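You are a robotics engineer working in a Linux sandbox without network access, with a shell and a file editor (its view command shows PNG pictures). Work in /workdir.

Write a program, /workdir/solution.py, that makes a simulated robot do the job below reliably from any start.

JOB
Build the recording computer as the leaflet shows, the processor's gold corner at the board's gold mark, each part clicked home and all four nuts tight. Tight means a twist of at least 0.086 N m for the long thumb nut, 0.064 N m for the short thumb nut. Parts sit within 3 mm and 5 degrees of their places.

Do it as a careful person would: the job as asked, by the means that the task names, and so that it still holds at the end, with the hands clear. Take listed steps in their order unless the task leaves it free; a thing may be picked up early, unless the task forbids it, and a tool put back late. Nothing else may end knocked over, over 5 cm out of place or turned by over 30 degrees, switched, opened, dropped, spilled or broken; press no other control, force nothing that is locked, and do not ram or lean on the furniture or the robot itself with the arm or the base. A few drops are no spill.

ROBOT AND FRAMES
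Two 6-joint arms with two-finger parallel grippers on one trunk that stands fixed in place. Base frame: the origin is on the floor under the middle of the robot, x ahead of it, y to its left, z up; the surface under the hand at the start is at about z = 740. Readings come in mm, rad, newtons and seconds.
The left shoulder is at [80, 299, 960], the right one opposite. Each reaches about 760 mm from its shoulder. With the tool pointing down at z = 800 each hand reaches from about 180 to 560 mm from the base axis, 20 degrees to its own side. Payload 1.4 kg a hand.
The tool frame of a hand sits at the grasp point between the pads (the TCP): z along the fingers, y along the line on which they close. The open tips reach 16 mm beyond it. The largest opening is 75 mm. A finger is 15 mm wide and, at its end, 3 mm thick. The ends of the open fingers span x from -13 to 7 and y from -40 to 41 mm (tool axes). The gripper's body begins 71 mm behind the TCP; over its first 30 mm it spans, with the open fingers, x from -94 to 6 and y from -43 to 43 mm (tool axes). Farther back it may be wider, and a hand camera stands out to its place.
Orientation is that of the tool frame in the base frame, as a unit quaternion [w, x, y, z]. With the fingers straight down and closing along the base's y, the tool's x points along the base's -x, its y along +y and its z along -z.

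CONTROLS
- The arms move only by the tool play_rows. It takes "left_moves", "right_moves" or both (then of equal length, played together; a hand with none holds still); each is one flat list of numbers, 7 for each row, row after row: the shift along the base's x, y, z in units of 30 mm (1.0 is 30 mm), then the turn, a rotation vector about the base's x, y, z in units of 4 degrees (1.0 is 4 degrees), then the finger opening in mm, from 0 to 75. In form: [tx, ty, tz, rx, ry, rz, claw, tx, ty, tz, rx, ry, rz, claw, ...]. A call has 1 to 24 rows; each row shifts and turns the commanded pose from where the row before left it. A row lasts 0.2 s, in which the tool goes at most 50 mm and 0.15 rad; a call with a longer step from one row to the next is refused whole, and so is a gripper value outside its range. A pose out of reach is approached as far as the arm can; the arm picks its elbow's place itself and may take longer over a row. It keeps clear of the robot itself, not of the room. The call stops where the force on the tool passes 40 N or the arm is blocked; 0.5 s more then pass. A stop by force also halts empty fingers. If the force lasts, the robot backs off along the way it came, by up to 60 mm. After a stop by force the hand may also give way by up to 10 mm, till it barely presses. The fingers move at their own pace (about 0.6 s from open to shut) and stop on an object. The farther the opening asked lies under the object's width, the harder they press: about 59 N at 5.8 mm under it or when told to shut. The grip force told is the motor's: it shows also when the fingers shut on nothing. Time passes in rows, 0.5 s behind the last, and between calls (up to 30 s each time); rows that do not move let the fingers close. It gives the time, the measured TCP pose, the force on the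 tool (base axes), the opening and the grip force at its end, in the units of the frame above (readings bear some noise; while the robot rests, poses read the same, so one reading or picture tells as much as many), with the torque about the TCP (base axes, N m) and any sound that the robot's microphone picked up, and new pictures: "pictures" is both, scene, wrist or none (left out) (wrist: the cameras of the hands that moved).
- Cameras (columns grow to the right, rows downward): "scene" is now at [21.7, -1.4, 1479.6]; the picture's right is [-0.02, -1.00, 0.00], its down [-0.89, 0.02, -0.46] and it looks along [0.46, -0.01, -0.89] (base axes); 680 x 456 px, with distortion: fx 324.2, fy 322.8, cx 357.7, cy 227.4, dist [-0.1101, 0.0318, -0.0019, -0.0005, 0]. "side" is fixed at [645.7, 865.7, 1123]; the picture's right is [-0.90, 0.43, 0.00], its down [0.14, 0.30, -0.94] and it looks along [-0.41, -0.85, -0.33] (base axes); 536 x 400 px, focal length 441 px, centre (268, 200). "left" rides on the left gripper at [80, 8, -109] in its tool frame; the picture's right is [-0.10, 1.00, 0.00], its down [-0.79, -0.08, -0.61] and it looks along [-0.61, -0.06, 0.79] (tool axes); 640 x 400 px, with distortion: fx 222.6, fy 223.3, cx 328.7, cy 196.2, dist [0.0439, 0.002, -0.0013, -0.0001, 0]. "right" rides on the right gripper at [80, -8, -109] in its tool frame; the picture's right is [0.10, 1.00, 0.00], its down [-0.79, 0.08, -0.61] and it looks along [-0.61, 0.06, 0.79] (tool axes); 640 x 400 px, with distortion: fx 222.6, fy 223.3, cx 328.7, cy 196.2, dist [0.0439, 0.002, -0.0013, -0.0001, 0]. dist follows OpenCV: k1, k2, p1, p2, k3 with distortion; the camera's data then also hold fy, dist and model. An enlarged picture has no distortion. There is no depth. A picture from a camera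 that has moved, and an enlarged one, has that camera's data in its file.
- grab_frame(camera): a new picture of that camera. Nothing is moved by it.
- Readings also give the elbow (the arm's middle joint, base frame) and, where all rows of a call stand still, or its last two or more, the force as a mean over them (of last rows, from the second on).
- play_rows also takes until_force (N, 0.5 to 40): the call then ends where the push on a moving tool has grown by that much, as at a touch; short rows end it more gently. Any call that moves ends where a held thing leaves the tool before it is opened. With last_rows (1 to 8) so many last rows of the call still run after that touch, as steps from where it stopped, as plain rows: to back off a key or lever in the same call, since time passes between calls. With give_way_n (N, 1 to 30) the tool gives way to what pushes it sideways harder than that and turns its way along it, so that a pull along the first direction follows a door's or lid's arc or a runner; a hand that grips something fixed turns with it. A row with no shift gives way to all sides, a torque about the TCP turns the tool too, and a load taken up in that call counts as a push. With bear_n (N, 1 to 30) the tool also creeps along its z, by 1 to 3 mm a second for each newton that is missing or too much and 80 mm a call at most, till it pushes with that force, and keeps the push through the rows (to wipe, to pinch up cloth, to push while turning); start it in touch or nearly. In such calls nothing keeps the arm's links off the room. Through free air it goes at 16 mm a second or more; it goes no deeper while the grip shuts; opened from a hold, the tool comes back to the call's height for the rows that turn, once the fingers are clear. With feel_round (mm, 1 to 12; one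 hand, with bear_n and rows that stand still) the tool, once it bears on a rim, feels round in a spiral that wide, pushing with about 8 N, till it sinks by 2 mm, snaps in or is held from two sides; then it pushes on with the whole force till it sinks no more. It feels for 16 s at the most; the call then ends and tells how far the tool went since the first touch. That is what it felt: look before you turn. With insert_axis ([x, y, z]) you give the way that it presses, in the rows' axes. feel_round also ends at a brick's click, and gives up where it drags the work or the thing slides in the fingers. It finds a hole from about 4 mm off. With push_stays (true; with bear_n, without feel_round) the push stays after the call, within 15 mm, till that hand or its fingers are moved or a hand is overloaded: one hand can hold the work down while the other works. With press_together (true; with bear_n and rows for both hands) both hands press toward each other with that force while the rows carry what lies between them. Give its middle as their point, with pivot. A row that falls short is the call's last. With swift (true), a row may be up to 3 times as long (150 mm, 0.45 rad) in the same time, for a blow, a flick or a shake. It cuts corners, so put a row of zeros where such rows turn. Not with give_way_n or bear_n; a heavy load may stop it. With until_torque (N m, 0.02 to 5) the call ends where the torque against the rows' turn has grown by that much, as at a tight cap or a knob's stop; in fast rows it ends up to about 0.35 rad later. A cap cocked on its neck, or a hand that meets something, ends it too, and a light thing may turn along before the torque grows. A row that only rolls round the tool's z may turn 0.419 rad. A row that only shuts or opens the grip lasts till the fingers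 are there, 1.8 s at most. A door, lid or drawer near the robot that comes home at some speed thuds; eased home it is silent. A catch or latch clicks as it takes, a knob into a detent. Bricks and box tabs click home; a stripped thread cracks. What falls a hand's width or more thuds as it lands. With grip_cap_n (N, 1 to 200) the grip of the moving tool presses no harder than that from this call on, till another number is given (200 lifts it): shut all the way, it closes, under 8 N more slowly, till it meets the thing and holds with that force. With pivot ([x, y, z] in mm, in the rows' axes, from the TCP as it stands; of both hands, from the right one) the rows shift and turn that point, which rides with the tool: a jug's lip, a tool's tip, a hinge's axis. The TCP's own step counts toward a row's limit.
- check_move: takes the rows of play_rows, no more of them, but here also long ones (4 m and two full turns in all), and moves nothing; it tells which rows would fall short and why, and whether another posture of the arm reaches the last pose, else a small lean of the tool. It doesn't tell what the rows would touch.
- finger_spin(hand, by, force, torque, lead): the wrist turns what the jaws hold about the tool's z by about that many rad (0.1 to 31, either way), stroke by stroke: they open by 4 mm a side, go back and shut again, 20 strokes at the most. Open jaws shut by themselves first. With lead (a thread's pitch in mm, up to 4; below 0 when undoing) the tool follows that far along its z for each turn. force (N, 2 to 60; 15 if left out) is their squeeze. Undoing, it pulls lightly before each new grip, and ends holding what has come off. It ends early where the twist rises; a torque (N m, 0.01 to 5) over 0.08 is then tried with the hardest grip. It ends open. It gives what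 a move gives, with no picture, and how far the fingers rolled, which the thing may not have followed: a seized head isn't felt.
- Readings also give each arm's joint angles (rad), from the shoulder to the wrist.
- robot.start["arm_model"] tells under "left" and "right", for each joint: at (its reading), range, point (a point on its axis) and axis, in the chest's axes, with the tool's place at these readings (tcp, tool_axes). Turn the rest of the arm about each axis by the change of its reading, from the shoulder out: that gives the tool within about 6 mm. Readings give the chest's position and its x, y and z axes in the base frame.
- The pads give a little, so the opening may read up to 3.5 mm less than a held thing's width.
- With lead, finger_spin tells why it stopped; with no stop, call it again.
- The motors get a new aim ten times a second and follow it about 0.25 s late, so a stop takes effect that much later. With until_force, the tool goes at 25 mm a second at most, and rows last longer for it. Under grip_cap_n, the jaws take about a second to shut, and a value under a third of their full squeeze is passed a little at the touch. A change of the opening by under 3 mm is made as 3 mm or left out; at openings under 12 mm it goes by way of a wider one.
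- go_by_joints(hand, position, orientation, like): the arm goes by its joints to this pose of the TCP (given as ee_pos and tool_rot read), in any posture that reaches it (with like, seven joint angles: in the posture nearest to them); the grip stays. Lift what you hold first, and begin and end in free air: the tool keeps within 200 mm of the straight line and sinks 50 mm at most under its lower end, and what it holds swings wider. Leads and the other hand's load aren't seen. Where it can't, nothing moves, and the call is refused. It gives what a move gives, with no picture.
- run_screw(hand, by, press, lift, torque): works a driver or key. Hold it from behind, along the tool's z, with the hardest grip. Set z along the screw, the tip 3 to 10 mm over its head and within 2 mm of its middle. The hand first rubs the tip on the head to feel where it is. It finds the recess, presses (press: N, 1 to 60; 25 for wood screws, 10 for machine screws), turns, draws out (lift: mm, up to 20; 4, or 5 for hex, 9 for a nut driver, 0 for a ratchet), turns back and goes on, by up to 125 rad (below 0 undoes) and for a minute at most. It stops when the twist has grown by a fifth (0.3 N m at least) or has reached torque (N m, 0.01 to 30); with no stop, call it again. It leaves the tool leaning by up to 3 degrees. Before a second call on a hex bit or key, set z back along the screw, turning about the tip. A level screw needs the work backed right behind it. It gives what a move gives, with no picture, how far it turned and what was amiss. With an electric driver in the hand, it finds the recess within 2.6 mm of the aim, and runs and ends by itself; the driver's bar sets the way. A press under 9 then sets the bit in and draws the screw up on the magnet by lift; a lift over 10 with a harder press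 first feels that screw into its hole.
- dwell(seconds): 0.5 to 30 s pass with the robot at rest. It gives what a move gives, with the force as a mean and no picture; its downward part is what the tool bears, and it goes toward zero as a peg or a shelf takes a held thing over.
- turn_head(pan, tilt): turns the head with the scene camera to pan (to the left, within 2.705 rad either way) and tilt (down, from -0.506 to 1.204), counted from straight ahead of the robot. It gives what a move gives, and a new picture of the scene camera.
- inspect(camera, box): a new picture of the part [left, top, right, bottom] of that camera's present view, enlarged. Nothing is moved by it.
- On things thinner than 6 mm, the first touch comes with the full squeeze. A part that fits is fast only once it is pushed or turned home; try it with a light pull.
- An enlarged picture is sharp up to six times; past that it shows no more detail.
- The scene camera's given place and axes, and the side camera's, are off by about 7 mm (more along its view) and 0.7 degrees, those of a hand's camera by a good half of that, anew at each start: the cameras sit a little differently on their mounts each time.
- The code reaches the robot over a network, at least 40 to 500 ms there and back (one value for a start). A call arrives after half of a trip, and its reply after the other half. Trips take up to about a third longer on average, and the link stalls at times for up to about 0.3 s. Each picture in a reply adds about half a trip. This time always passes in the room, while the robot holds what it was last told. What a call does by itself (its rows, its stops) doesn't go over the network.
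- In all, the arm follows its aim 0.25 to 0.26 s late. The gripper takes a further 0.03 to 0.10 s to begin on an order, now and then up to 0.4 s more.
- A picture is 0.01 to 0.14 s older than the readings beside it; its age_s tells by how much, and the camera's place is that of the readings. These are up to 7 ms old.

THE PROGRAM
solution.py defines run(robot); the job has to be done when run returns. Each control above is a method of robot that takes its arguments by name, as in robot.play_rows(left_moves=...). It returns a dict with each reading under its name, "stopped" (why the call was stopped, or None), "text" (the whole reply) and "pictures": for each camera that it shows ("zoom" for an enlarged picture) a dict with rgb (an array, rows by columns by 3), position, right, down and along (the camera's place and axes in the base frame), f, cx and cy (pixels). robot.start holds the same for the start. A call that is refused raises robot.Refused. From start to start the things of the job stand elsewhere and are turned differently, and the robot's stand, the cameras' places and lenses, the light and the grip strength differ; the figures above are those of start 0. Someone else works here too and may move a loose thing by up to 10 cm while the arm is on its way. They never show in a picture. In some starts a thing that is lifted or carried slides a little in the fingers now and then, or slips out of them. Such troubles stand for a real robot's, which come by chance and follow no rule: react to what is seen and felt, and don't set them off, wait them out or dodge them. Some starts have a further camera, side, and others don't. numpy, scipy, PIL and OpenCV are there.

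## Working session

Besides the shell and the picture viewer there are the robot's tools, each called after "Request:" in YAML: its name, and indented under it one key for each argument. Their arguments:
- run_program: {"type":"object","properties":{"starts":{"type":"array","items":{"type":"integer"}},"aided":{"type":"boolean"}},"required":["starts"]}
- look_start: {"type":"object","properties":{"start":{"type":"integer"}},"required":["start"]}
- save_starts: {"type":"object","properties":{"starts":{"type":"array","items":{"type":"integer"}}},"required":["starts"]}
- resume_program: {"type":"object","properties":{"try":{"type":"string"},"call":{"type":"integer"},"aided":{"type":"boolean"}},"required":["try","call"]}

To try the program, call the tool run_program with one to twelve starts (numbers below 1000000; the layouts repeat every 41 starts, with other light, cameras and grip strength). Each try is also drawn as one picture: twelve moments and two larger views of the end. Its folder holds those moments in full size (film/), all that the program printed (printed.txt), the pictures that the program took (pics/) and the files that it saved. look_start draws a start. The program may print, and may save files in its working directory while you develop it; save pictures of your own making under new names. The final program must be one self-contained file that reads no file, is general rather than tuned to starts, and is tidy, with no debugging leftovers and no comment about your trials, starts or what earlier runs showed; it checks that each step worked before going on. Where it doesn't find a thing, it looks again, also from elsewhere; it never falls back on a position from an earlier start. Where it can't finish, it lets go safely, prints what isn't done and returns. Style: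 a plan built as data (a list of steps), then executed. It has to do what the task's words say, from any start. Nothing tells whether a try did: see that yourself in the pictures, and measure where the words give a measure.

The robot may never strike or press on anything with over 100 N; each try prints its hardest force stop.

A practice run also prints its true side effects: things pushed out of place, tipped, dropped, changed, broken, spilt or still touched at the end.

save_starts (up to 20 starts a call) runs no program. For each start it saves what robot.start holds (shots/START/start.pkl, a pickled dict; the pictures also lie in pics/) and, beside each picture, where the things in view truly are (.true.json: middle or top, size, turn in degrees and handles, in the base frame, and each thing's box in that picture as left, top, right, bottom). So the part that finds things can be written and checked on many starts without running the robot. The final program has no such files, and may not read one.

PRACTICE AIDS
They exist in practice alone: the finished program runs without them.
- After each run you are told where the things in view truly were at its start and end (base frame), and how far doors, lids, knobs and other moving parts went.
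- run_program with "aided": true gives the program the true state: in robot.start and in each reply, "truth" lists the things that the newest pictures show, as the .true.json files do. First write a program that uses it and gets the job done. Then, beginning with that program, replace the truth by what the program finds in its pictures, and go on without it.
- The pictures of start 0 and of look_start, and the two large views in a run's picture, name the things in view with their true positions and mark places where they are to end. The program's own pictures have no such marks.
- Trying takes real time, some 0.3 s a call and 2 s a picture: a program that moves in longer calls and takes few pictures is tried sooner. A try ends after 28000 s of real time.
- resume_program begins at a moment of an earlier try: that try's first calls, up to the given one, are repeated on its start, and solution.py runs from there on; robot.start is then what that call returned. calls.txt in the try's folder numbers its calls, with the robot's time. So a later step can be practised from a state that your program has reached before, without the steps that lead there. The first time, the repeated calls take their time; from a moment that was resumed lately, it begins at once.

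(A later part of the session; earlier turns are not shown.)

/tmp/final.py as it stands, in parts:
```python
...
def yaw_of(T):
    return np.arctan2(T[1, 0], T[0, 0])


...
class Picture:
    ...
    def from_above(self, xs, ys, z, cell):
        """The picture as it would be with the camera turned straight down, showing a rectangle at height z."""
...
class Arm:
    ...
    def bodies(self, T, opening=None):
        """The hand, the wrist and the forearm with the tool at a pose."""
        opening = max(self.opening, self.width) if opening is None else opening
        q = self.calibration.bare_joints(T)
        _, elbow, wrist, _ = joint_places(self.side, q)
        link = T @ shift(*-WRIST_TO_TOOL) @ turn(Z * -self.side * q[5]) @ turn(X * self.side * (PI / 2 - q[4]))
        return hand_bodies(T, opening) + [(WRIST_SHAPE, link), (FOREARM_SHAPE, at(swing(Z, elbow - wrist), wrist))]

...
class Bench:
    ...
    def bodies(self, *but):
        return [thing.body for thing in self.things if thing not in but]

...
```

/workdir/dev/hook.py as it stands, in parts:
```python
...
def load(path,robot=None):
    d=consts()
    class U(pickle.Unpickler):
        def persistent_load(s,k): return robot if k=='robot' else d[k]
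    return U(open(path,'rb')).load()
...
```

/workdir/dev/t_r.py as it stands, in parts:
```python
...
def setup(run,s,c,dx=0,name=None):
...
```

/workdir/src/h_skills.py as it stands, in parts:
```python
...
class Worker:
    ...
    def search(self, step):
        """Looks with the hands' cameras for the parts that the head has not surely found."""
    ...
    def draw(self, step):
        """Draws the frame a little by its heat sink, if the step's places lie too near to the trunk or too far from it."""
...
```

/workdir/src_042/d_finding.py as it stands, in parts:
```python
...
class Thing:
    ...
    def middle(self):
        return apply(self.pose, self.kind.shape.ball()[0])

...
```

```bash
cd /workdir/dev; ls ../runs/042_start114/ | grep -E "o0(8[6-9]|9[0-2])|o00" | head -30; python - <<'E'
from t_r import *
w,step=setup('042',114,866); b=w.bench
for t in b.things:
    if t.seat is None: print(t.kind.name,t.middle.round(),round(np.degrees(yaw_of(t.pose))),round(t.score,2))
E
grep -n "survey" ../runs/042_start114/log.txt | cut -c1-200; sed -n '/def furniture/,/^    def /p' ../src/d_finding.py
```

```text
o0031_1survey.jpg
o0062_2search.jpg
o0067_3sight.jpg
o0071_4search.jpg
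o0075_5search.jpg
o0078_6search.jpg
o0082_7search.jpg
o0086_8search.jpg
o0089_9search.jpg
o0092_0search.jpg
o0094_1search.jpg
o0865_2measure.jpg
o0865_3measure.jpg
o0872_4sight.jpg
o0874_5search.jpg
o0877_6sight.jpg
o0881_7sight.jpg
o0881_8sight.jpg
o0882_9sight.jpg
o0886_0sight.jpg
o0886_1sight.jpg
o0887_2sight.jpg
o0887_3seek.jpg
o0913_4survey.jpg
o0917_5sight.jpg
o0919_6search.jpg
o0922_7sight.jpg
o0927_8sight.jpg
===== click in the sound card @866/1590 cpu437
frame [356.  93. 795.] -87 0.0
leaflet [714. 215. 900.] -3 0.0
table's edge [ 75.   0. 738.] 0 0.0
sound card [297. 558. 757.] -29 0.67
short nut [ 193. -315.  758.] -6 0.77
short nut [ 193. -371.  758.] -8 1.0
drive [ 457. -240.  795.] 66 0.85
drive [ 442. -273.  795.] 66 0.72
memory rack [450. 397. 747.] 99 0.55
stand [ 462. -230.  749.] 65 0.71
card rack [284. 594. 748.] 161 0.34
pin board [ 243. -276.  750.] 90 0.25
1:===== survey the table @1/1 cpu1
3:survey [('card rack', (0.33)), ('pin board', (0.29))] missing ['short nut', 'short nut', 'drive', 'drive'] @31/8 cpu58
444:survey [('memory rack', (0.55)), ('card rack', (0.34)), ('pin board', (0.25))] missing [] @797/1477 cpu423
517:survey [('card rack', (0.34)), ('pin board', (0.27))] missing [] @913/1690 cpu540
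    def furniture(self, frame, parts, former=()):
        """The racks, from the parts that stand in them or else from the picture, and the pin board."""
        found = []
        x, y, _ = frame.middle
        for kind, owners, seed in ((MEMORY_RACK, {MEMORY: (0, 0, 0)}, (x + 100, y + 300)),
                                   (STAND, {PROCESSOR: (35, 0, 0)}, (x + 120, y - 350)),
                                   (CARD_RACK, {GRAPHICS: (97, -30, 0), SOUND: (97, 30, 0)}, (x - 100, y + 330)),
                                   (PIN_BOARD, {}, (x - 130, y - 330))):
            standing = [thing for thing in parts if thing.kind in owners and thing.rest is thing.kind.rests[0]]
            thing = next((thing for thing in former if thing.kind is kind), None)
            if standing and not (thing and self.refine(thing, 2).score > 0.25):
                place = np.mean([apply(thing.pose, owners[thing.kind]) for thing in standing], 0)
                thing = Thing(kind, flat(*place[:2], yaw_of(standing[0].pose)), kind.rests[0])
            elif not standing:
                thing = self.find(kind, [thing.middle if thing else np.r_[seed, TABLE]], 120 if thing else 190, 0.25) or thing
            found += [thing] if thing else []
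        return found


class StrayFinder(Finder):
    """Finds a part that has fallen or has been moved: it may lie on the frame or a rack, or lean on something.

    Given an earlier view from the same place, it heeds only what has changed since.
    """

    def __init__(self, picture, bodies, ghosts, earlier=None):
```

```bash
cd /workdir/dev; python pic.py ../runs/042_start114/o0913_4survey.jpg ../runs/042_start114/o0874_5search.jpg ../runs/042_start114/o0872_4sight.jpg ../runs/042_start114/o0919_6search.jpg; cat pic.py | head -20
```

```text
"""pic.py RUN:START:CALL ... -> v/s.png (the program's own inspect pictures nearest to those calls)"""
import sys,glob,cv2,numpy as np
def path(run,start,call):
    d='/workdir/runs/%s_start%s'%(run,start)
    fs=sorted(glob.glob(d+'/pics/*_zoom.png'),key=lambda f:int(f.split('/')[-1].split('_')[0]))
    ins=[int(l.split()[0]) for l in open(d+'/calls.txt') if l[0].isdigit() and l.split()[-1]=='inspect']
    k=int(np.argmin([abs(c-call) for c in ins])); return fs[k]
if __name__=='__main__':
    ims=[]
    for a in sys.argv[1:]:
        r,s,c=a.split(':'); p=path(r,s,int(c)) if c.isdigit() else glob.glob('/workdir/runs/%s_start%s/%s'%(r,s,c))[0]
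        im=cv2.imread(p); im=cv2.resize(im,(640,400)); cv2.putText(im,a,(4,14),0,0.5,(0,255,255),1); ims.append(im)
    ims+=[0*ims[0]]*(len(ims)%2)
    cv2.imwrite('/workdir/v/s.png',np.vstack([np.hstack(ims[i:i+2]) for i in range(0,len(ims),2)]))Traceback (most recent call last):
  File "/workdir/dev/pic.py", line 11, in <module>
    r,s,c=a.split(':'); p=path(r,s,int(c)) if c.isdigit() else glob.glob('/workdir/runs/%s_start%s/%s'%(r,s,c))[0]
    ^^^^^
ValueError: not enough values to unpack (expected 3, got 1)
```

View /workdir/v/s.png

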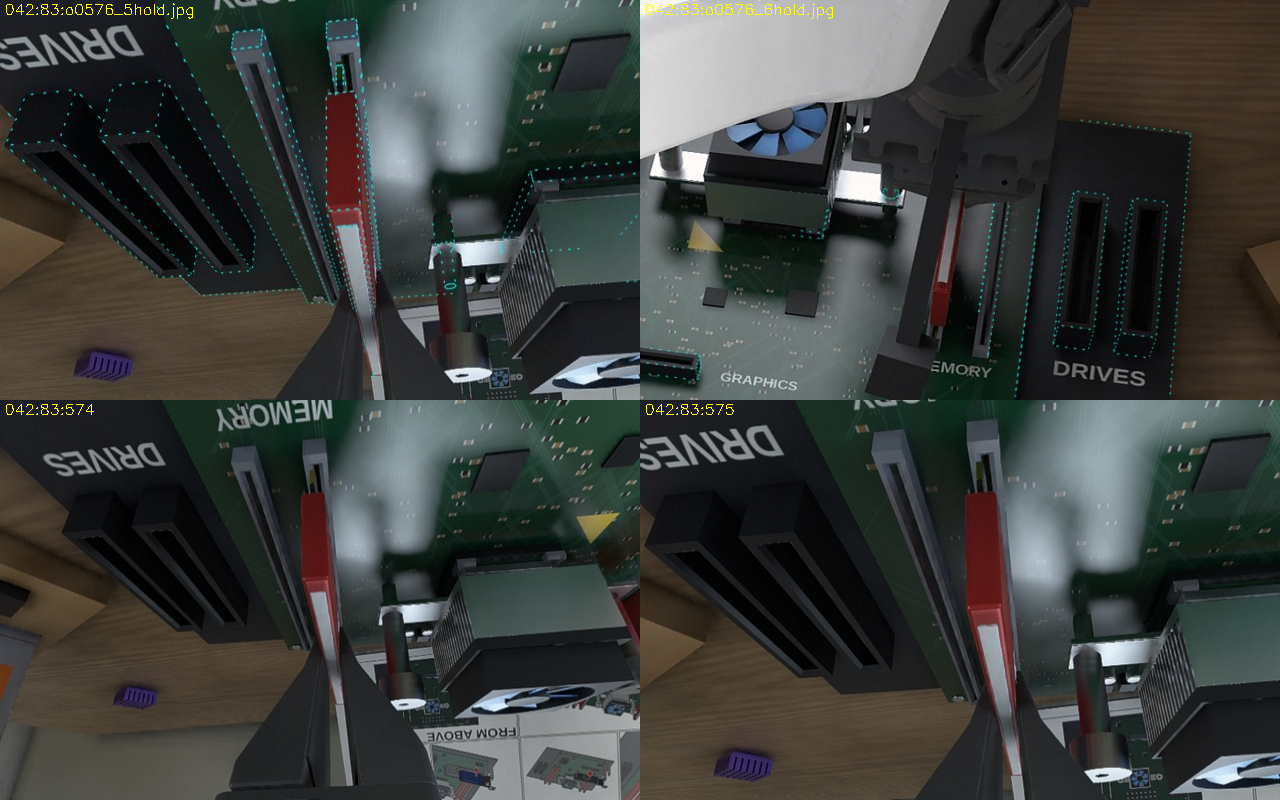

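```bash
cd /workdir/dev; python pic.py 042:114:o0913_4survey.jpg 042:114:o0874_5search.jpg 042:114:o0872_4sight.jpg 042:114:o0031_1survey.jpg
```

```text
(no output)
```

View /workdir/v/s.png

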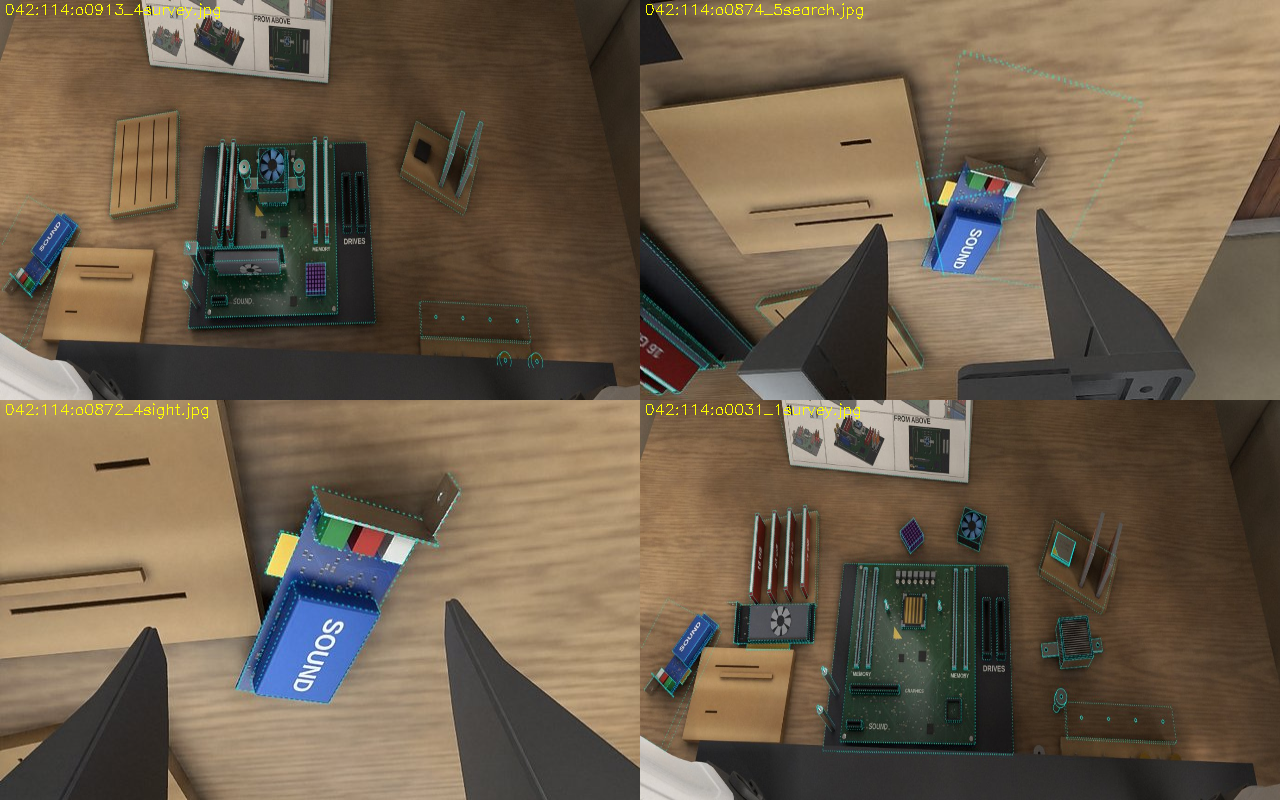

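```bash
cd /workdir; sed -n '1,215p' src/d_finding.py; sed -n '/^def block/,/^$/p' src/b_models.py; grep -n "RACK\b\|^STAND\|^PIN_BOARD\|^FLOORS" src/b_models.py
```

```text
from c_vision import *

AREA = (130, 780), (-660, 720)
SEARCH_ORDER = [SOUND, MEMORY, CHIP_COOLER, FAN, GRAPHICS, HEAT_SINK, PROCESSOR, DRIVE, SHORT_NUT, LONG_NUT]
FLOORS = [kind.shape for kind in (FRAME, MEMORY_RACK, CARD_RACK, STAND, PIN_BOARD)]
NEIGHBOURS = {(MEMORY, MEMORY): [(-32, 0, 20), (32, 0, 20)], (DRIVE, DRIVE): [(35, 0, 50), (-35, 0, 50)],
              (PROCESSOR, DRIVE): [(52, 0, 29), (87, 0, 29)]}


# ---------------------------------------------------------------- finding things in the head's picture

@dataclass(eq=False)
class Thing:
    kind: Kind
    pose: np.ndarray
    rest: Rest
    score: float = 0.0
    eye: np.ndarray = None      # from where it was last seen
    seat: np.ndarray = None     # its pose in the frame, once it is built in

    @property
    def body(self):
        return self.kind.shape, self.pose

    @property
    def middle(self):
        return apply(self.pose, self.kind.shape.ball()[0])

    @property
    def doubtful(self):
        return self.score < (0.6 if self.kind.folds else 0.75)

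    @property
    def spot(self):
        """The place just over the table under it."""
        return np.r_[self.middle[:2], TABLE + 10]

    def surround(self, margin, pose=None):
        """Corners of a box round it."""
        points = apply(self.pose if pose is None else pose, self.kind.shape.wire)
        return np.array(list(itertools.product(*zip(points.min(0) - margin, points.max(0) + margin))))

    def settled(self):
        """Its pose, put exactly into its rest."""
        T = about(self.middle, swing(self.pose[:3, :3] @ self.rest.down, -Z)) @ self.pose
        return shift(z=TABLE + self.rest.height - apply(T, self.kind.shape.wire)[:, 2].min()) @ T

    def lift(self, height):
        """The shift that brings it higher along the line on which it was seen."""
        way = self.eye - self.middle
        return way * height / way[2]

    def raised(self, height):
        return shift(*self.lift(height)) @ self.pose

    def unearthed(self):
        """Its pose, raised if need be till none of it is under the table."""
        return self.raised(max(TABLE - self.surround(0)[0, 2], 0))

    def variants(self, turned):
        """How it may lie, for all that was seen. A nut may be on the pin board or beside it, or else turned in any way."""
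        if self.kind.folds or not turned and self.rest not in self.kind.rests:
            return [] if turned else [self]
        if not turned:
            return [replace(self, pose=self.raised(rest.height - self.rest.height), rest=rest)
                    for rest in self.kind.rests if (rest.down == self.rest.down).all()]
        things = [replace(self, pose=self.kind.resting(rest, yaw), rest=rest) for rest in self.kind.rests
                  for yaw in rad(np.arange(0, 360 if abs(rest.down[2]) < 0.9 else 1, 45))]
        places = [self.middle + self.lift(thing.middle[2] - self.middle[2]) for thing in things]
        return [replace(thing, pose=shift(x, y) @ thing.pose) for thing, (x, y, _) in zip(things, places)]

    def slack(self, degrees, mm):
        """How firmly it is taken to stay in its rest, and within so much of its place on the table."""
        level = np.r_[self.pose[:3, :3] @ self.rest.level / rad(0.2), 0, 0, 0]
        return spread([self.rest.degrees, self.rest.degrees, degrees], [mm, mm, self.rest.mm]) + np.outer(level, level)


def best_of(things, least=0.0):
    return max((thing for thing in things if thing and thing.score > least), key=lambda thing: thing.score, default=None)


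class Finder:
    """Finds things of known kinds in one picture of the table. Ghosts are bodies that a close look showed not to be there."""

    def __init__(self, picture, bodies, ghosts=()):
        self.picture = picture
        self.bodies = list(bodies)
        self.ghosts = list(ghosts)
        self.bulk, self.posts = ([(part, T) for shape, T in bodies if shape is FRAME.shape] for part in (FRAME_BULK, FRAME_POSTS))
        self.view = picture.from_above(*AREA, TABLE, 2.0)
        bare = (self.view.valid * self.view.free_of(self.bodies + picture.screens))[60:-60, 60:260] > 0
        self.wood = np.median(chroma(self.view.rgb[60:-60, 60:260][bare if bare.any() else ~bare]), 0)
        field = edge_field(self.view, 0.5)
        self.corners = cv2.GaussianBlur(norm(field, axis=2), (0, 0), 3) - norm(cv2.GaussianBlur(field, (0, 0), 3), axis=2)

    def covers(self, *but):
        """The known bodies, but for these shapes and for the drop if things on the table may show against it."""
        return [(shape, T) for shape, T in self.bodies if shape not in but and (shape is not BRINK.shape or self.picture.eye[0] < T[0, 3])]

    def interest(self, view, margin=0):
        """How much each pixel of a view counts in the search; what is known already does not."""
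        return view.valid * view.free_of(self.covers() + view.screens, margin)

    def peaks(self, evidence, blur, gap, least, count):
        """Places on the table where the evidence peaks."""
        table = self.view.free_of([body for body in self.bodies if body[0] is BRINK.shape], 2)
        evidence = cv2.GaussianBlur((evidence * table * self.interest(self.view, 2)).astype(np.float32), (0, 0), blur / 2)
        places = []
        while len(places) < count and evidence.max() > least:
            place = cv2.minMaxLoc(evidence)[3]
            cv2.circle(evidence, place, int(gap / 2), 0, -1)
            places.append(self.view.on_level(np.array(place), TABLE))
        return places

    def seeds(self, kind):
        """Where to look for a kind: first by its colour or its hole, then wherever there are corners."""
        size = kind.shape.ball()[1]
        places = []
        if kind.colour:
            evidence = likeness(self.view.smooth(), self.wood, kind.colour) * (self.corners if kind.colour == "grey" else 1)
            places = self.peaks(evidence, 0.3 * size, 0.9 * size, 0.01, 4)
        else:
            light = np.log(self.view.rgb.mean(2, dtype=np.float32) + 10)
            pits = cv2.morphologyEx(light, cv2.MORPH_BLACKHAT, np.eye(7, dtype=np.uint8))
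            for line in (np.eye(7)[::-1], np.ones((1, 7)), np.ones((7, 1))):
                pits = np.minimum(pits, cv2.morphologyEx(light, cv2.MORPH_BLACKHAT, line.astype(np.uint8)))
            places = self.peaks(pits, 1.0, 0.9 * size, 0.08, 4)
        return places + self.peaks(self.corners, max(3.0, 0.15 * size), 0.9 * size, 0.04, 3 if kind.colour and places else 12)

    def admits(self, thing, picture):
        """Whether a thing can be there: over the table, not in the frame or the leaflet, and a nut not in the outline of a part."""
        off = any(shape is BRINK.shape and apply(inv(T), thing.middle)[0] < 0
                  or shape is LEAFLET.shape and clearance([thing.body], [(shape, T)], 0) < -12 for shape, T in self.bodies)
        if thing.kind.folds == 0:
            free = picture.free_of(self.covers(*FLOORS) + self.posts)
            off |= free[picture.free_of([thing.body]) == 0].sum() < 0.5 * (1 - picture.free_of([thing.body])).sum()
        return not off and (thing.kind is FRAME or clearance([thing.body], self.bulk, 0) > -5)

    def refine(self, thing, reach):
        """Fits a thing to the picture and scores it."""
        shape, guess = thing.kind.shape, thing.settled()
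        for grain, reaches in ((reach / 3.5, (reach, reach / 2)), (0, (1.6, 0.9))):
            part = self.picture.cut(thing.surround(2 * reach), grain)
            if part is None:
                return thing
            thing.pose, share, _ = fit(shape, thing.pose, [part], self.bodies, thing.slack(20, 10), reaches, guess)
        thing.pose = thing.unearthed() if thing.rest.mm > 2 and thing.kind is not FRAME else thing.pose
        colour = colour_share(part, self.wood, shape, thing.pose, self.bodies)
        telling = thing.kind.colour or (thing.kind is LONG_NUT and abs(thing.rest.down[2]) < 0.9)
        haunted = sum(other is shape and norm(thing.middle - apply(T, shape.ball()[0])) < 14 for other, T in self.ghosts)
        thing.score = share * (0.5 + 0.5 * colour if telling else 1.0) - 0.04 * thing.rest.rare - 0.3 * haunted
        thing.score *= self.admits(thing, part) * min(0.4 + shown_share(part, shape, thing.pose, self.bodies), 1)
        return thing

    def near(self, kind, seed, radius, rests, fineness=28, count=8):
        """The best match of a kind within a radius of a place on the table; so many likely ones are fitted."""
        middle, size = kind.shape.ball()
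        cell = float(np.clip(size / fineness, 1.0, 4.0))
        tries = []
        for rest in rests:
            folds = (kind.folds or 1000) if abs(rest.down[2]) > 0.995 else 1
            yaws = np.linspace(0, 2 * PI / folds, int(np.ceil(2.6 * size / cell / folds)), endpoint=False)
            poses = [kind.resting(rest, yaw) for yaw in yaws if np.cos(yaw) >= np.cos(kind.sway)]
            x, y, _ = self.view.on_level(self.view.project(seed), apply(poses[0], middle)[2])
            reach = radius + (kind is LONG_NUT) * min(0.7 * norm(seed[:2] - (x, y)), 25)
            found = hunt(self.picture, self.wood, kind.shape, [shift(x, y) @ T for T in poses], reach, cell, self.interest)
            others = [entry for entry in found if apart(entry[1], found[0][1])[1] > 40]
            tries += [(share * score, Thing(kind, pose, rest, eye=self.picture.eye))
                      for share, (score, pose) in zip((1, 0.85), found[:1] + others[:1])]
        tries.sort(key=lambda entry: -entry[0])
        things = [self.refine(thing, 2.2 * cell) for score, thing in tries[:count] if score > 0.55 * tries[0][0]]
        taken = [apply(T, middle) for shape, T in self.bodies if shape is kind.shape]
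        return best_of(thing for thing in things if all(norm(thing.middle - place) > 14 for place in taken))

    def find(self, kind, hints=(), radius=None, least=0.46):
        """The best match of a kind, or None; it looks at the hinted places first. It counts as known from then on."""
        seeds = list(hints) + ([] if radius else self.seeds(kind))
        best = None
        for rare, seed in itertools.product((False, True), seeds):
            rests = [rest for rest in kind.rests if rest.rare == rare]
            best = best_of([best, self.near(kind, seed, radius or 0.5 * kind.shape.ball()[1] + 14, rests)], least)
            if best and best.score > (0.58 if radius else 0.62 if kind.colour else 0.7):
                break
        if best:
            self.bodies.append(best.body)
        return best

    def brink(self, frame):
        """The table's near edge: a long line at which the colour of the wood ends. Else it lies in the trunk's shadow."""
        free = self.interest(self.view, 4).astype(np.float32)
        odd = np.clip(norm(chroma(self.view.smooth(1.5)) - self.wood, axis=2) / 0.15, 0, 1).astype(np.float32)
        poses = [flat(x, 0, yaw) for x in np.arange(212, 300, 2.0) for yaw in rad(np.arange(-3, 3.1, 0.3))]

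        def along(image, dx):
            pixels = self.view.project(np.array([apply(T, np.outer(np.arange(-550, 551, 10), Y) + dx * X) for T in poses]))
            return sample(image * free, pixels).sum(1) / np.maximum(sample(free, pixels).sum(1), 60)

        scores = np.minimum(-along(edge_field(self.view, 1.0)[..., 0], 0), along(odd, -14) - along(odd, 6) + 0.1)
        scores *= [T[0, 3] < frame.surround(20)[:, 0].min() for T in poses]
        LOG("  brink %.2f" % scores.max(), poses[scores.argmax()][0, 3])
        thing = Thing(BRINK, poses[scores.argmax()] if scores.max() > 0.38 else flat(150, 0, 0), BRINK.rests[0])
        self.bodies.append(thing.body)
        return thing

    def confirms(self, thing, others):
        """Whether a thing still lies among the others as it did."""
        finder = copy.copy(self)
        finder.bodies = self.bodies + [other.body for other in others if other is not thing]
        seen = finder.refine(replace(thing, eye=self.picture.eye), 2.5)
        return seen.score > 0.35 and abs(self.picture.project(seen.surround(0)) - self.picture.project(thing.surround(0))).max() < 9

    def behind(self, point):
        """The place on the table that the camera sees behind a point."""
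        return self.view.on_level(self.view.project(point), TABLE)

def block(name, length, width, height):
    return Kind(name, Shape(4.0).box(pm(length / 2), pm(width / 2), (0, height), foot=0.5), "", 2, [Rest(-Z)])

298:PIN_BOARD = Kind("pin board", pin_board_shape(), "", 2, [Rest(-Z)])
299:MEMORY_RACK = block("memory rack", 132, 151, 14)
300:CARD_RACK = block("card rack", 170, 122, 16)
301:STAND = block("stand", 140, 90, 18)
```

```bash
cd /workdir/dev; cat t_survey.py; grep -h "^survey" ../runs/04[012]_start*/log.txt | grep "@[23][0-9]/" | cut -c1-170; grep -l "^survey" ../runs/04[012]_start*/log.txt | wc -l
```

```text
"""t_survey.py RUN:START ... : first survey from a run's pictures"""
from hook import *
from i_job import *
import json,re
NAMES={'frame':'open computer frame','fan':'cooling fan','long nut':'long thumb nut','short nut':'short thumb nut'}
def tiles(d):
    fs=sorted(glob.glob(d+'/pics/*_zoom.json'),key=lambda f:int(f.split('/')[-1].split('_')[0])); out=[]
    for f in fs:
        j=json.load(open(f))
        if j['position'][2]<1300: break
        out.append(Picture(cv2.imread(f[:-5]+'.png')[...,::-1].copy(),j['f'],(j['cx'],j['cy']),camera_pose(j)))
    return out
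def truth(d):
    T={}
    for l in open(d+'/truth.txt'):
        if int(l.split()[0])>8: break
        for e in l.split(' ',1)[1].strip().split('; '):
            m=re.match(r'(.*) \[(.*)\] y(\S+) t(\S+)',e); T[(m[1],m[2])]=(m[1],np.array(eval(m[2])),m[3],m[4])
    return list(T.values())
class Fake:
    def __init__(s): s.start=pickle.load(open('/workdir/shots/0/start.pkl','rb'))
def parked():
    rig=Rig(Fake())
    for a in rig.arms: a.calibration.q=joints_for(a.side,Worker.parking(a))
    return Bench(rig,[]).screens()
class R:
    arms=[]
    def call(s,*a,**k): return {'pictures':{'scene':s.shot}}
def bench_of(d):
    t=tiles(d); M=mosaic(t); M.screens=parked(); r=R(); P=t[0].pose
    r.shot=dict(position=P[:3,3],right=P[:3,0],down=P[:3,1],along=P[:3,2])
    b=Bench(r,PARTS); b.panorama=lambda:M; b.survey(); del b.panorama
    return b,M
if __name__=='__main__':
  ims=[]
  for a in sys.argv[1:]:
    run,s=a.split(':'); d='/workdir/runs/%s_start%s'%(run,s); t0=time.time(); b,M=bench_of(d); tr=truth(d); out=[]
    off=np.r_[[t for t in tr if 'frame' in t[0]][0][1][:2]-apply(b.frame.pose,[18,0,0])[:2],0]
    for x in b.things[1:]:
        k=x.kind; c=[t for t in tr if t[0]==NAMES.get(k.name,k.name)]; e=''
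        if c:
            t=min(c,key=lambda t:norm(x.middle+off-t[1])); dd=norm(x.middle+off-t[1]); tilt=np.degrees(np.arccos(np.clip(x.pose[2,2],-1,1)))
            if (dd>17 and not(k is DRIVE and 30<dd<42)) or abs(tilt-float(t[3]))>6: e=' ERR(%.0f,%.0f/%s at %s)'%(dd,tilt,t[3],x.middle.round())
        if k is DRIVE: e+=' yaw%.0f/%s%s'%(np.degrees(yaw_of(x.pose)),t[2],'')
        if k is LEAFLET: e=' yaw%.0f'%np.degrees(yaw_of(x.pose))
        if e or 0<x.score<0.55 or k is LONG_NUT: out.append('%s %.2f%s'%(k.name,x.score,e))
    print(s,'%.0fs'%(time.time()-t0),[k.name for k in b.missing()],', '.join(out),flush=True)
    pickle.dump([(x.kind.name,x.pose,x.kind.rests.index(x.rest) if x.rest in x.kind.rests else 0) for x in b.things],open('found%d.pkl'%(int(s)%41),'wb'))
    c=M.cut(np.array([[130,-600,740],[130,-120,740],[480,-120,740],[480,-600,740]]),0.7); ims.append(cv2.resize(draw(c,b.bodies()),(480,400)))
  ims=ims[:6]; ims+=[0*ims[0]]*(-len(ims)%3); cv2.imwrite('/workdir/v/s%s.png'%os.environ.get('O',''),np.vstack([np.hstack(ims[i:i+3]) for i in range(0,len(ims),3)])[...,::-1])
survey [('graphics card', (0.48))] missing [] @30/11 cpu57
survey [('sound card', (0.55))] missing ['short nut', 'short nut'] @30/8 cpu54
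survey [('short nut', (0.52))] missing [] @20/8 cpu24
survey [('card rack', (0.5))] missing ['short nut', 'short nut'] @30/9 cpu49
survey [('short nut', (0.56))] missing [] @31/10 cpu52
survey [] missing [] @21/7 cpu25
survey [('sound card', (0.58))] missing [] @31/8 cpu50
survey [] missing [] @20/8 cpu25
survey [('sound card', (0.53))] missing [] @26/7 cpu60
survey [('card rack', (0.31))] missing [] @30/8 cpu28
survey [] missing ['short nut'] @31/8 cpu29
survey [('sound card', (0.54)), ('pin board', (0.29))] missing [] @31/8 cpu65
survey [] missing ['short nut', 'drive', 'drive'] @31/9 cpu41
survey [] missing [] @29/10 cpu24
survey [] missing ['short nut'] @21/10 cpu25
survey [('drive', (0.51)), ('drive', (0.46))] missing [] @27/10 cpu51
survey [('card rack', (0.38))] missing [] @30/9 cpu22
survey [] missing ['long nut'] @32/10 cpu35
survey [('pin board', (0.29))] missing [] @21/9 cpu40
survey [] missing [] @21/9 cpu41
survey [('sound card', (0.59)), ('drive', (0.52)), ('pin board', (0.32))] missing ['short nut', 'short nut'] @21/9 cpu85
survey [('short nut', (0.54))] missing [] @31/9 cpu43
survey [('drive', (0.57)), ('drive', (0.56)), ('pin board', (0.27))] missing ['short nut', 'short nut'] @30/10 cpu72
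survey [('sound card', (0.51)), ('drive', (0.57))] missing [] @21/9 cpu51
survey [] missing ['long nut'] @31/11 cpu32
survey [('stand', (0.41))] missing ['processor', 'drive', 'drive'] @22/10 cpu41
survey [] missing [] @28/8 cpu41
survey [('sound card', (0.54)), ('long nut', (0.47))] missing ['short nut'] @22/10 cpu53
survey [] missing [] @31/10 cpu21
survey [('card rack', (0.33)), ('pin board', (0.29))] missing ['short nut', 'short nut', 'drive', 'drive'] @31/8 cpu58
survey [('heat sink', (0.6))] missing [] @28/10 cpu22
survey [] missing [] @31/11 cpu17
survey [('drive', (0.51)), ('drive', (0.58)), ('card rack', (0.54))] missing [] @29/11 cpu27
survey [('long nut', (0.57))] missing [] @31/8 cpu29
survey [] missing [] @27/10 cpu38
survey [] missing [] @22/11 cpu18
36
```

```bash
cd /workdir/dev; grep -l "card rack', (0.[35]" ../runs/04[012]_start*/log.txt; cat > t_rack.py <<'E'
from t_survey import *
ims=[]
for a in sys.argv[1:]:
    run,s=a.split(':'); d='/workdir/runs/%s_start%s'%(run,s)
    f=sorted(glob.glob(d+'/d*_survey.pkl'))[0]
    pic,things,lost,ghosts,frame,kinds,earlier=pickle.load(open(f,'rb')); pic.rgb=cv2.imdecode(pic.rgb,1)
    from ck import ck
    c=int(re.search(r'@(\d+)',[l for l in open(d+'/log.txt') if l.startswith('=====')][1])[1])
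    w,step=ck(run,int(s),c); b=w.bench
    v=pic.from_above((130,630),(200,700),TABLE+16,1.0)
    im=draw(v,b.bodies()); print(a,im.shape,[(t.kind.name,t.middle.round(),round(np.degrees(yaw_of(t.pose))),round(t.score,2)) for t in b.things if t.kind in (CARD_RACK,PIN_BOARD)])
    ims.append(cv2.resize(im,(500,500)))
ims+=[0*ims[0]]*(-len(ims)%3); cv2.imwrite('/workdir/v/s.png',np.vstack([np.hstack(ims[i:i+3]) for i in range(0,len(ims),3)])[...,::-1])
E
python t_rack.py $(grep -l "card rack', (0.[35]" ../runs/04[012]_start*/log.txt | sed 's/.*runs\/\(...\)_start\([0-9]*\).*/\1:\2/' | head -6)
```

```text
../runs/040_start32/log.txt
../runs/040_start35/log.txt
../runs/040_start36/log.txt
../runs/040_start37/log.txt
../runs/040_start38/log.txt
../runs/041_start44/log.txt
../runs/041_start49/log.txt
../runs/041_start53/log.txt
../runs/041_start63/log.txt
../runs/041_start64/log.txt
../runs/041_start65/log.txt
../runs/041_start78/log.txt
../runs/042_start105/log.txt
../runs/042_start107/log.txt
../runs/042_start114/log.txt
../runs/042_start83/log.txt
../runs/042_start87/log.txt
../runs/042_start88/log.txt
../runs/042_start89/log.txtTraceback (most recent call last):
  File "/workdir/dev/t_rack.py", line 6, in <module>
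    pic,things,lost,ghosts,frame,kinds,earlier=pickle.load(open(f,'rb')); pic.rgb=cv2.imdecode(pic.rgb,1)
                                               ~~~~~~~~~~~^^^^^^^^^^^^^^
_pickle.UnpicklingError: A load persistent id instruction was encountered, but no persistent_load function was specified.
```

View /workdir/v/s.png

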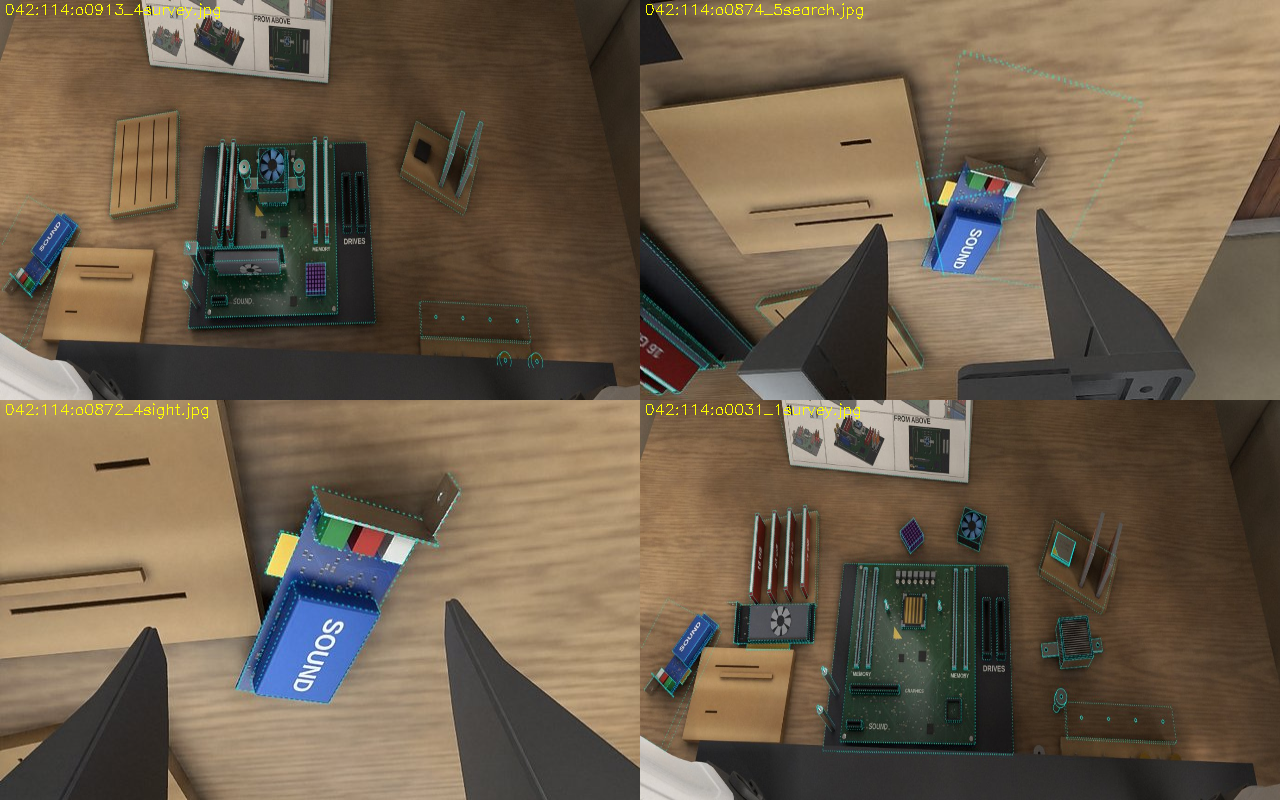

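```bash
cd /workdir/dev; cat > t_rack.py <<'E'
from t_re import *
ims=[]
for a in sys.argv[1:]:
    run,s=a.split(':'); d='/workdir/runs/%s_start%s'%(run,s)
    f=sorted(glob.glob(d+'/d*_survey.pkl'))[0]
    pic,things,lost,ghosts,frame,kinds,earlier=load(f); pic.rgb=cv2.imdecode(pic.rgb,1)
    c=int(re.search(r'@(\d+)',[l for l in open(d+'/log.txt') if l.startswith('=====')][1])[1])
    w,step=ck(run,int(s),c); b=w.bench
    v=pic.from_above((130,630),(200,700),TABLE+16,1.0)
    im=draw(v,b.bodies()); print(a,im.shape,[(t.kind.name,t.middle.round(),round(np.degrees(yaw_of(t.pose))),round(t.score,2)) for t in b.things if t.kind in (CARD_RACK,PIN_BOARD)])
    ims.append(cv2.resize(im,(500,500)))
ims+=[0*ims[0]]*(-len(ims)%3); cv2.imwrite('/workdir/v/s.png',np.vstack([np.hstack(ims[i:i+3]) for i in range(0,len(ims),3)])[...,::-1])
E
python t_rack.py 042:114 040:35 041:44 042:105 042:83 042:107
```

```text
===== calibrate the hands @32/41 cpu59
042:114 (500, 500, 3) [('card rack', array([282., 592., 748.]), 162, np.float64(0.33)), ('pin board', array([ 243., -284.,  750.]), 90, np.float64(0.29))]
===== seat the heat sink @132/204 cpu84
040:35 (500, 500, 3) [('card rack', array([291., 443., 748.]), -93, 0.0), ('pin board', array([ 239., -264.,  750.]), 86, np.float64(0.67))]
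===== calibrate the hands @32/46 cpu41
041:44 (500, 500, 3) [('card rack', array([256., 403., 748.]), -78, 0.0), ('pin board', array([ 264., -214.,  750.]), 122, np.float64(0.79))]
===== calibrate the hands @32/56 cpu32
042:105 (500, 500, 3) [('card rack', array([251., 395., 748.]), -81, 0.0)]
===== calibrate the hands @29/38 cpu23
042:83 (500, 500, 3) [('card rack', array([345., 318., 748.]), -95, 0.0), ('pin board', array([ 286., -343.,  750.]), 94, np.float64(0.71))]
===== calibrate the hands @23/49 cpu42
042:107 (500, 500, 3) [('card rack', array([348., 485., 748.]), -86, 0.0)]
```

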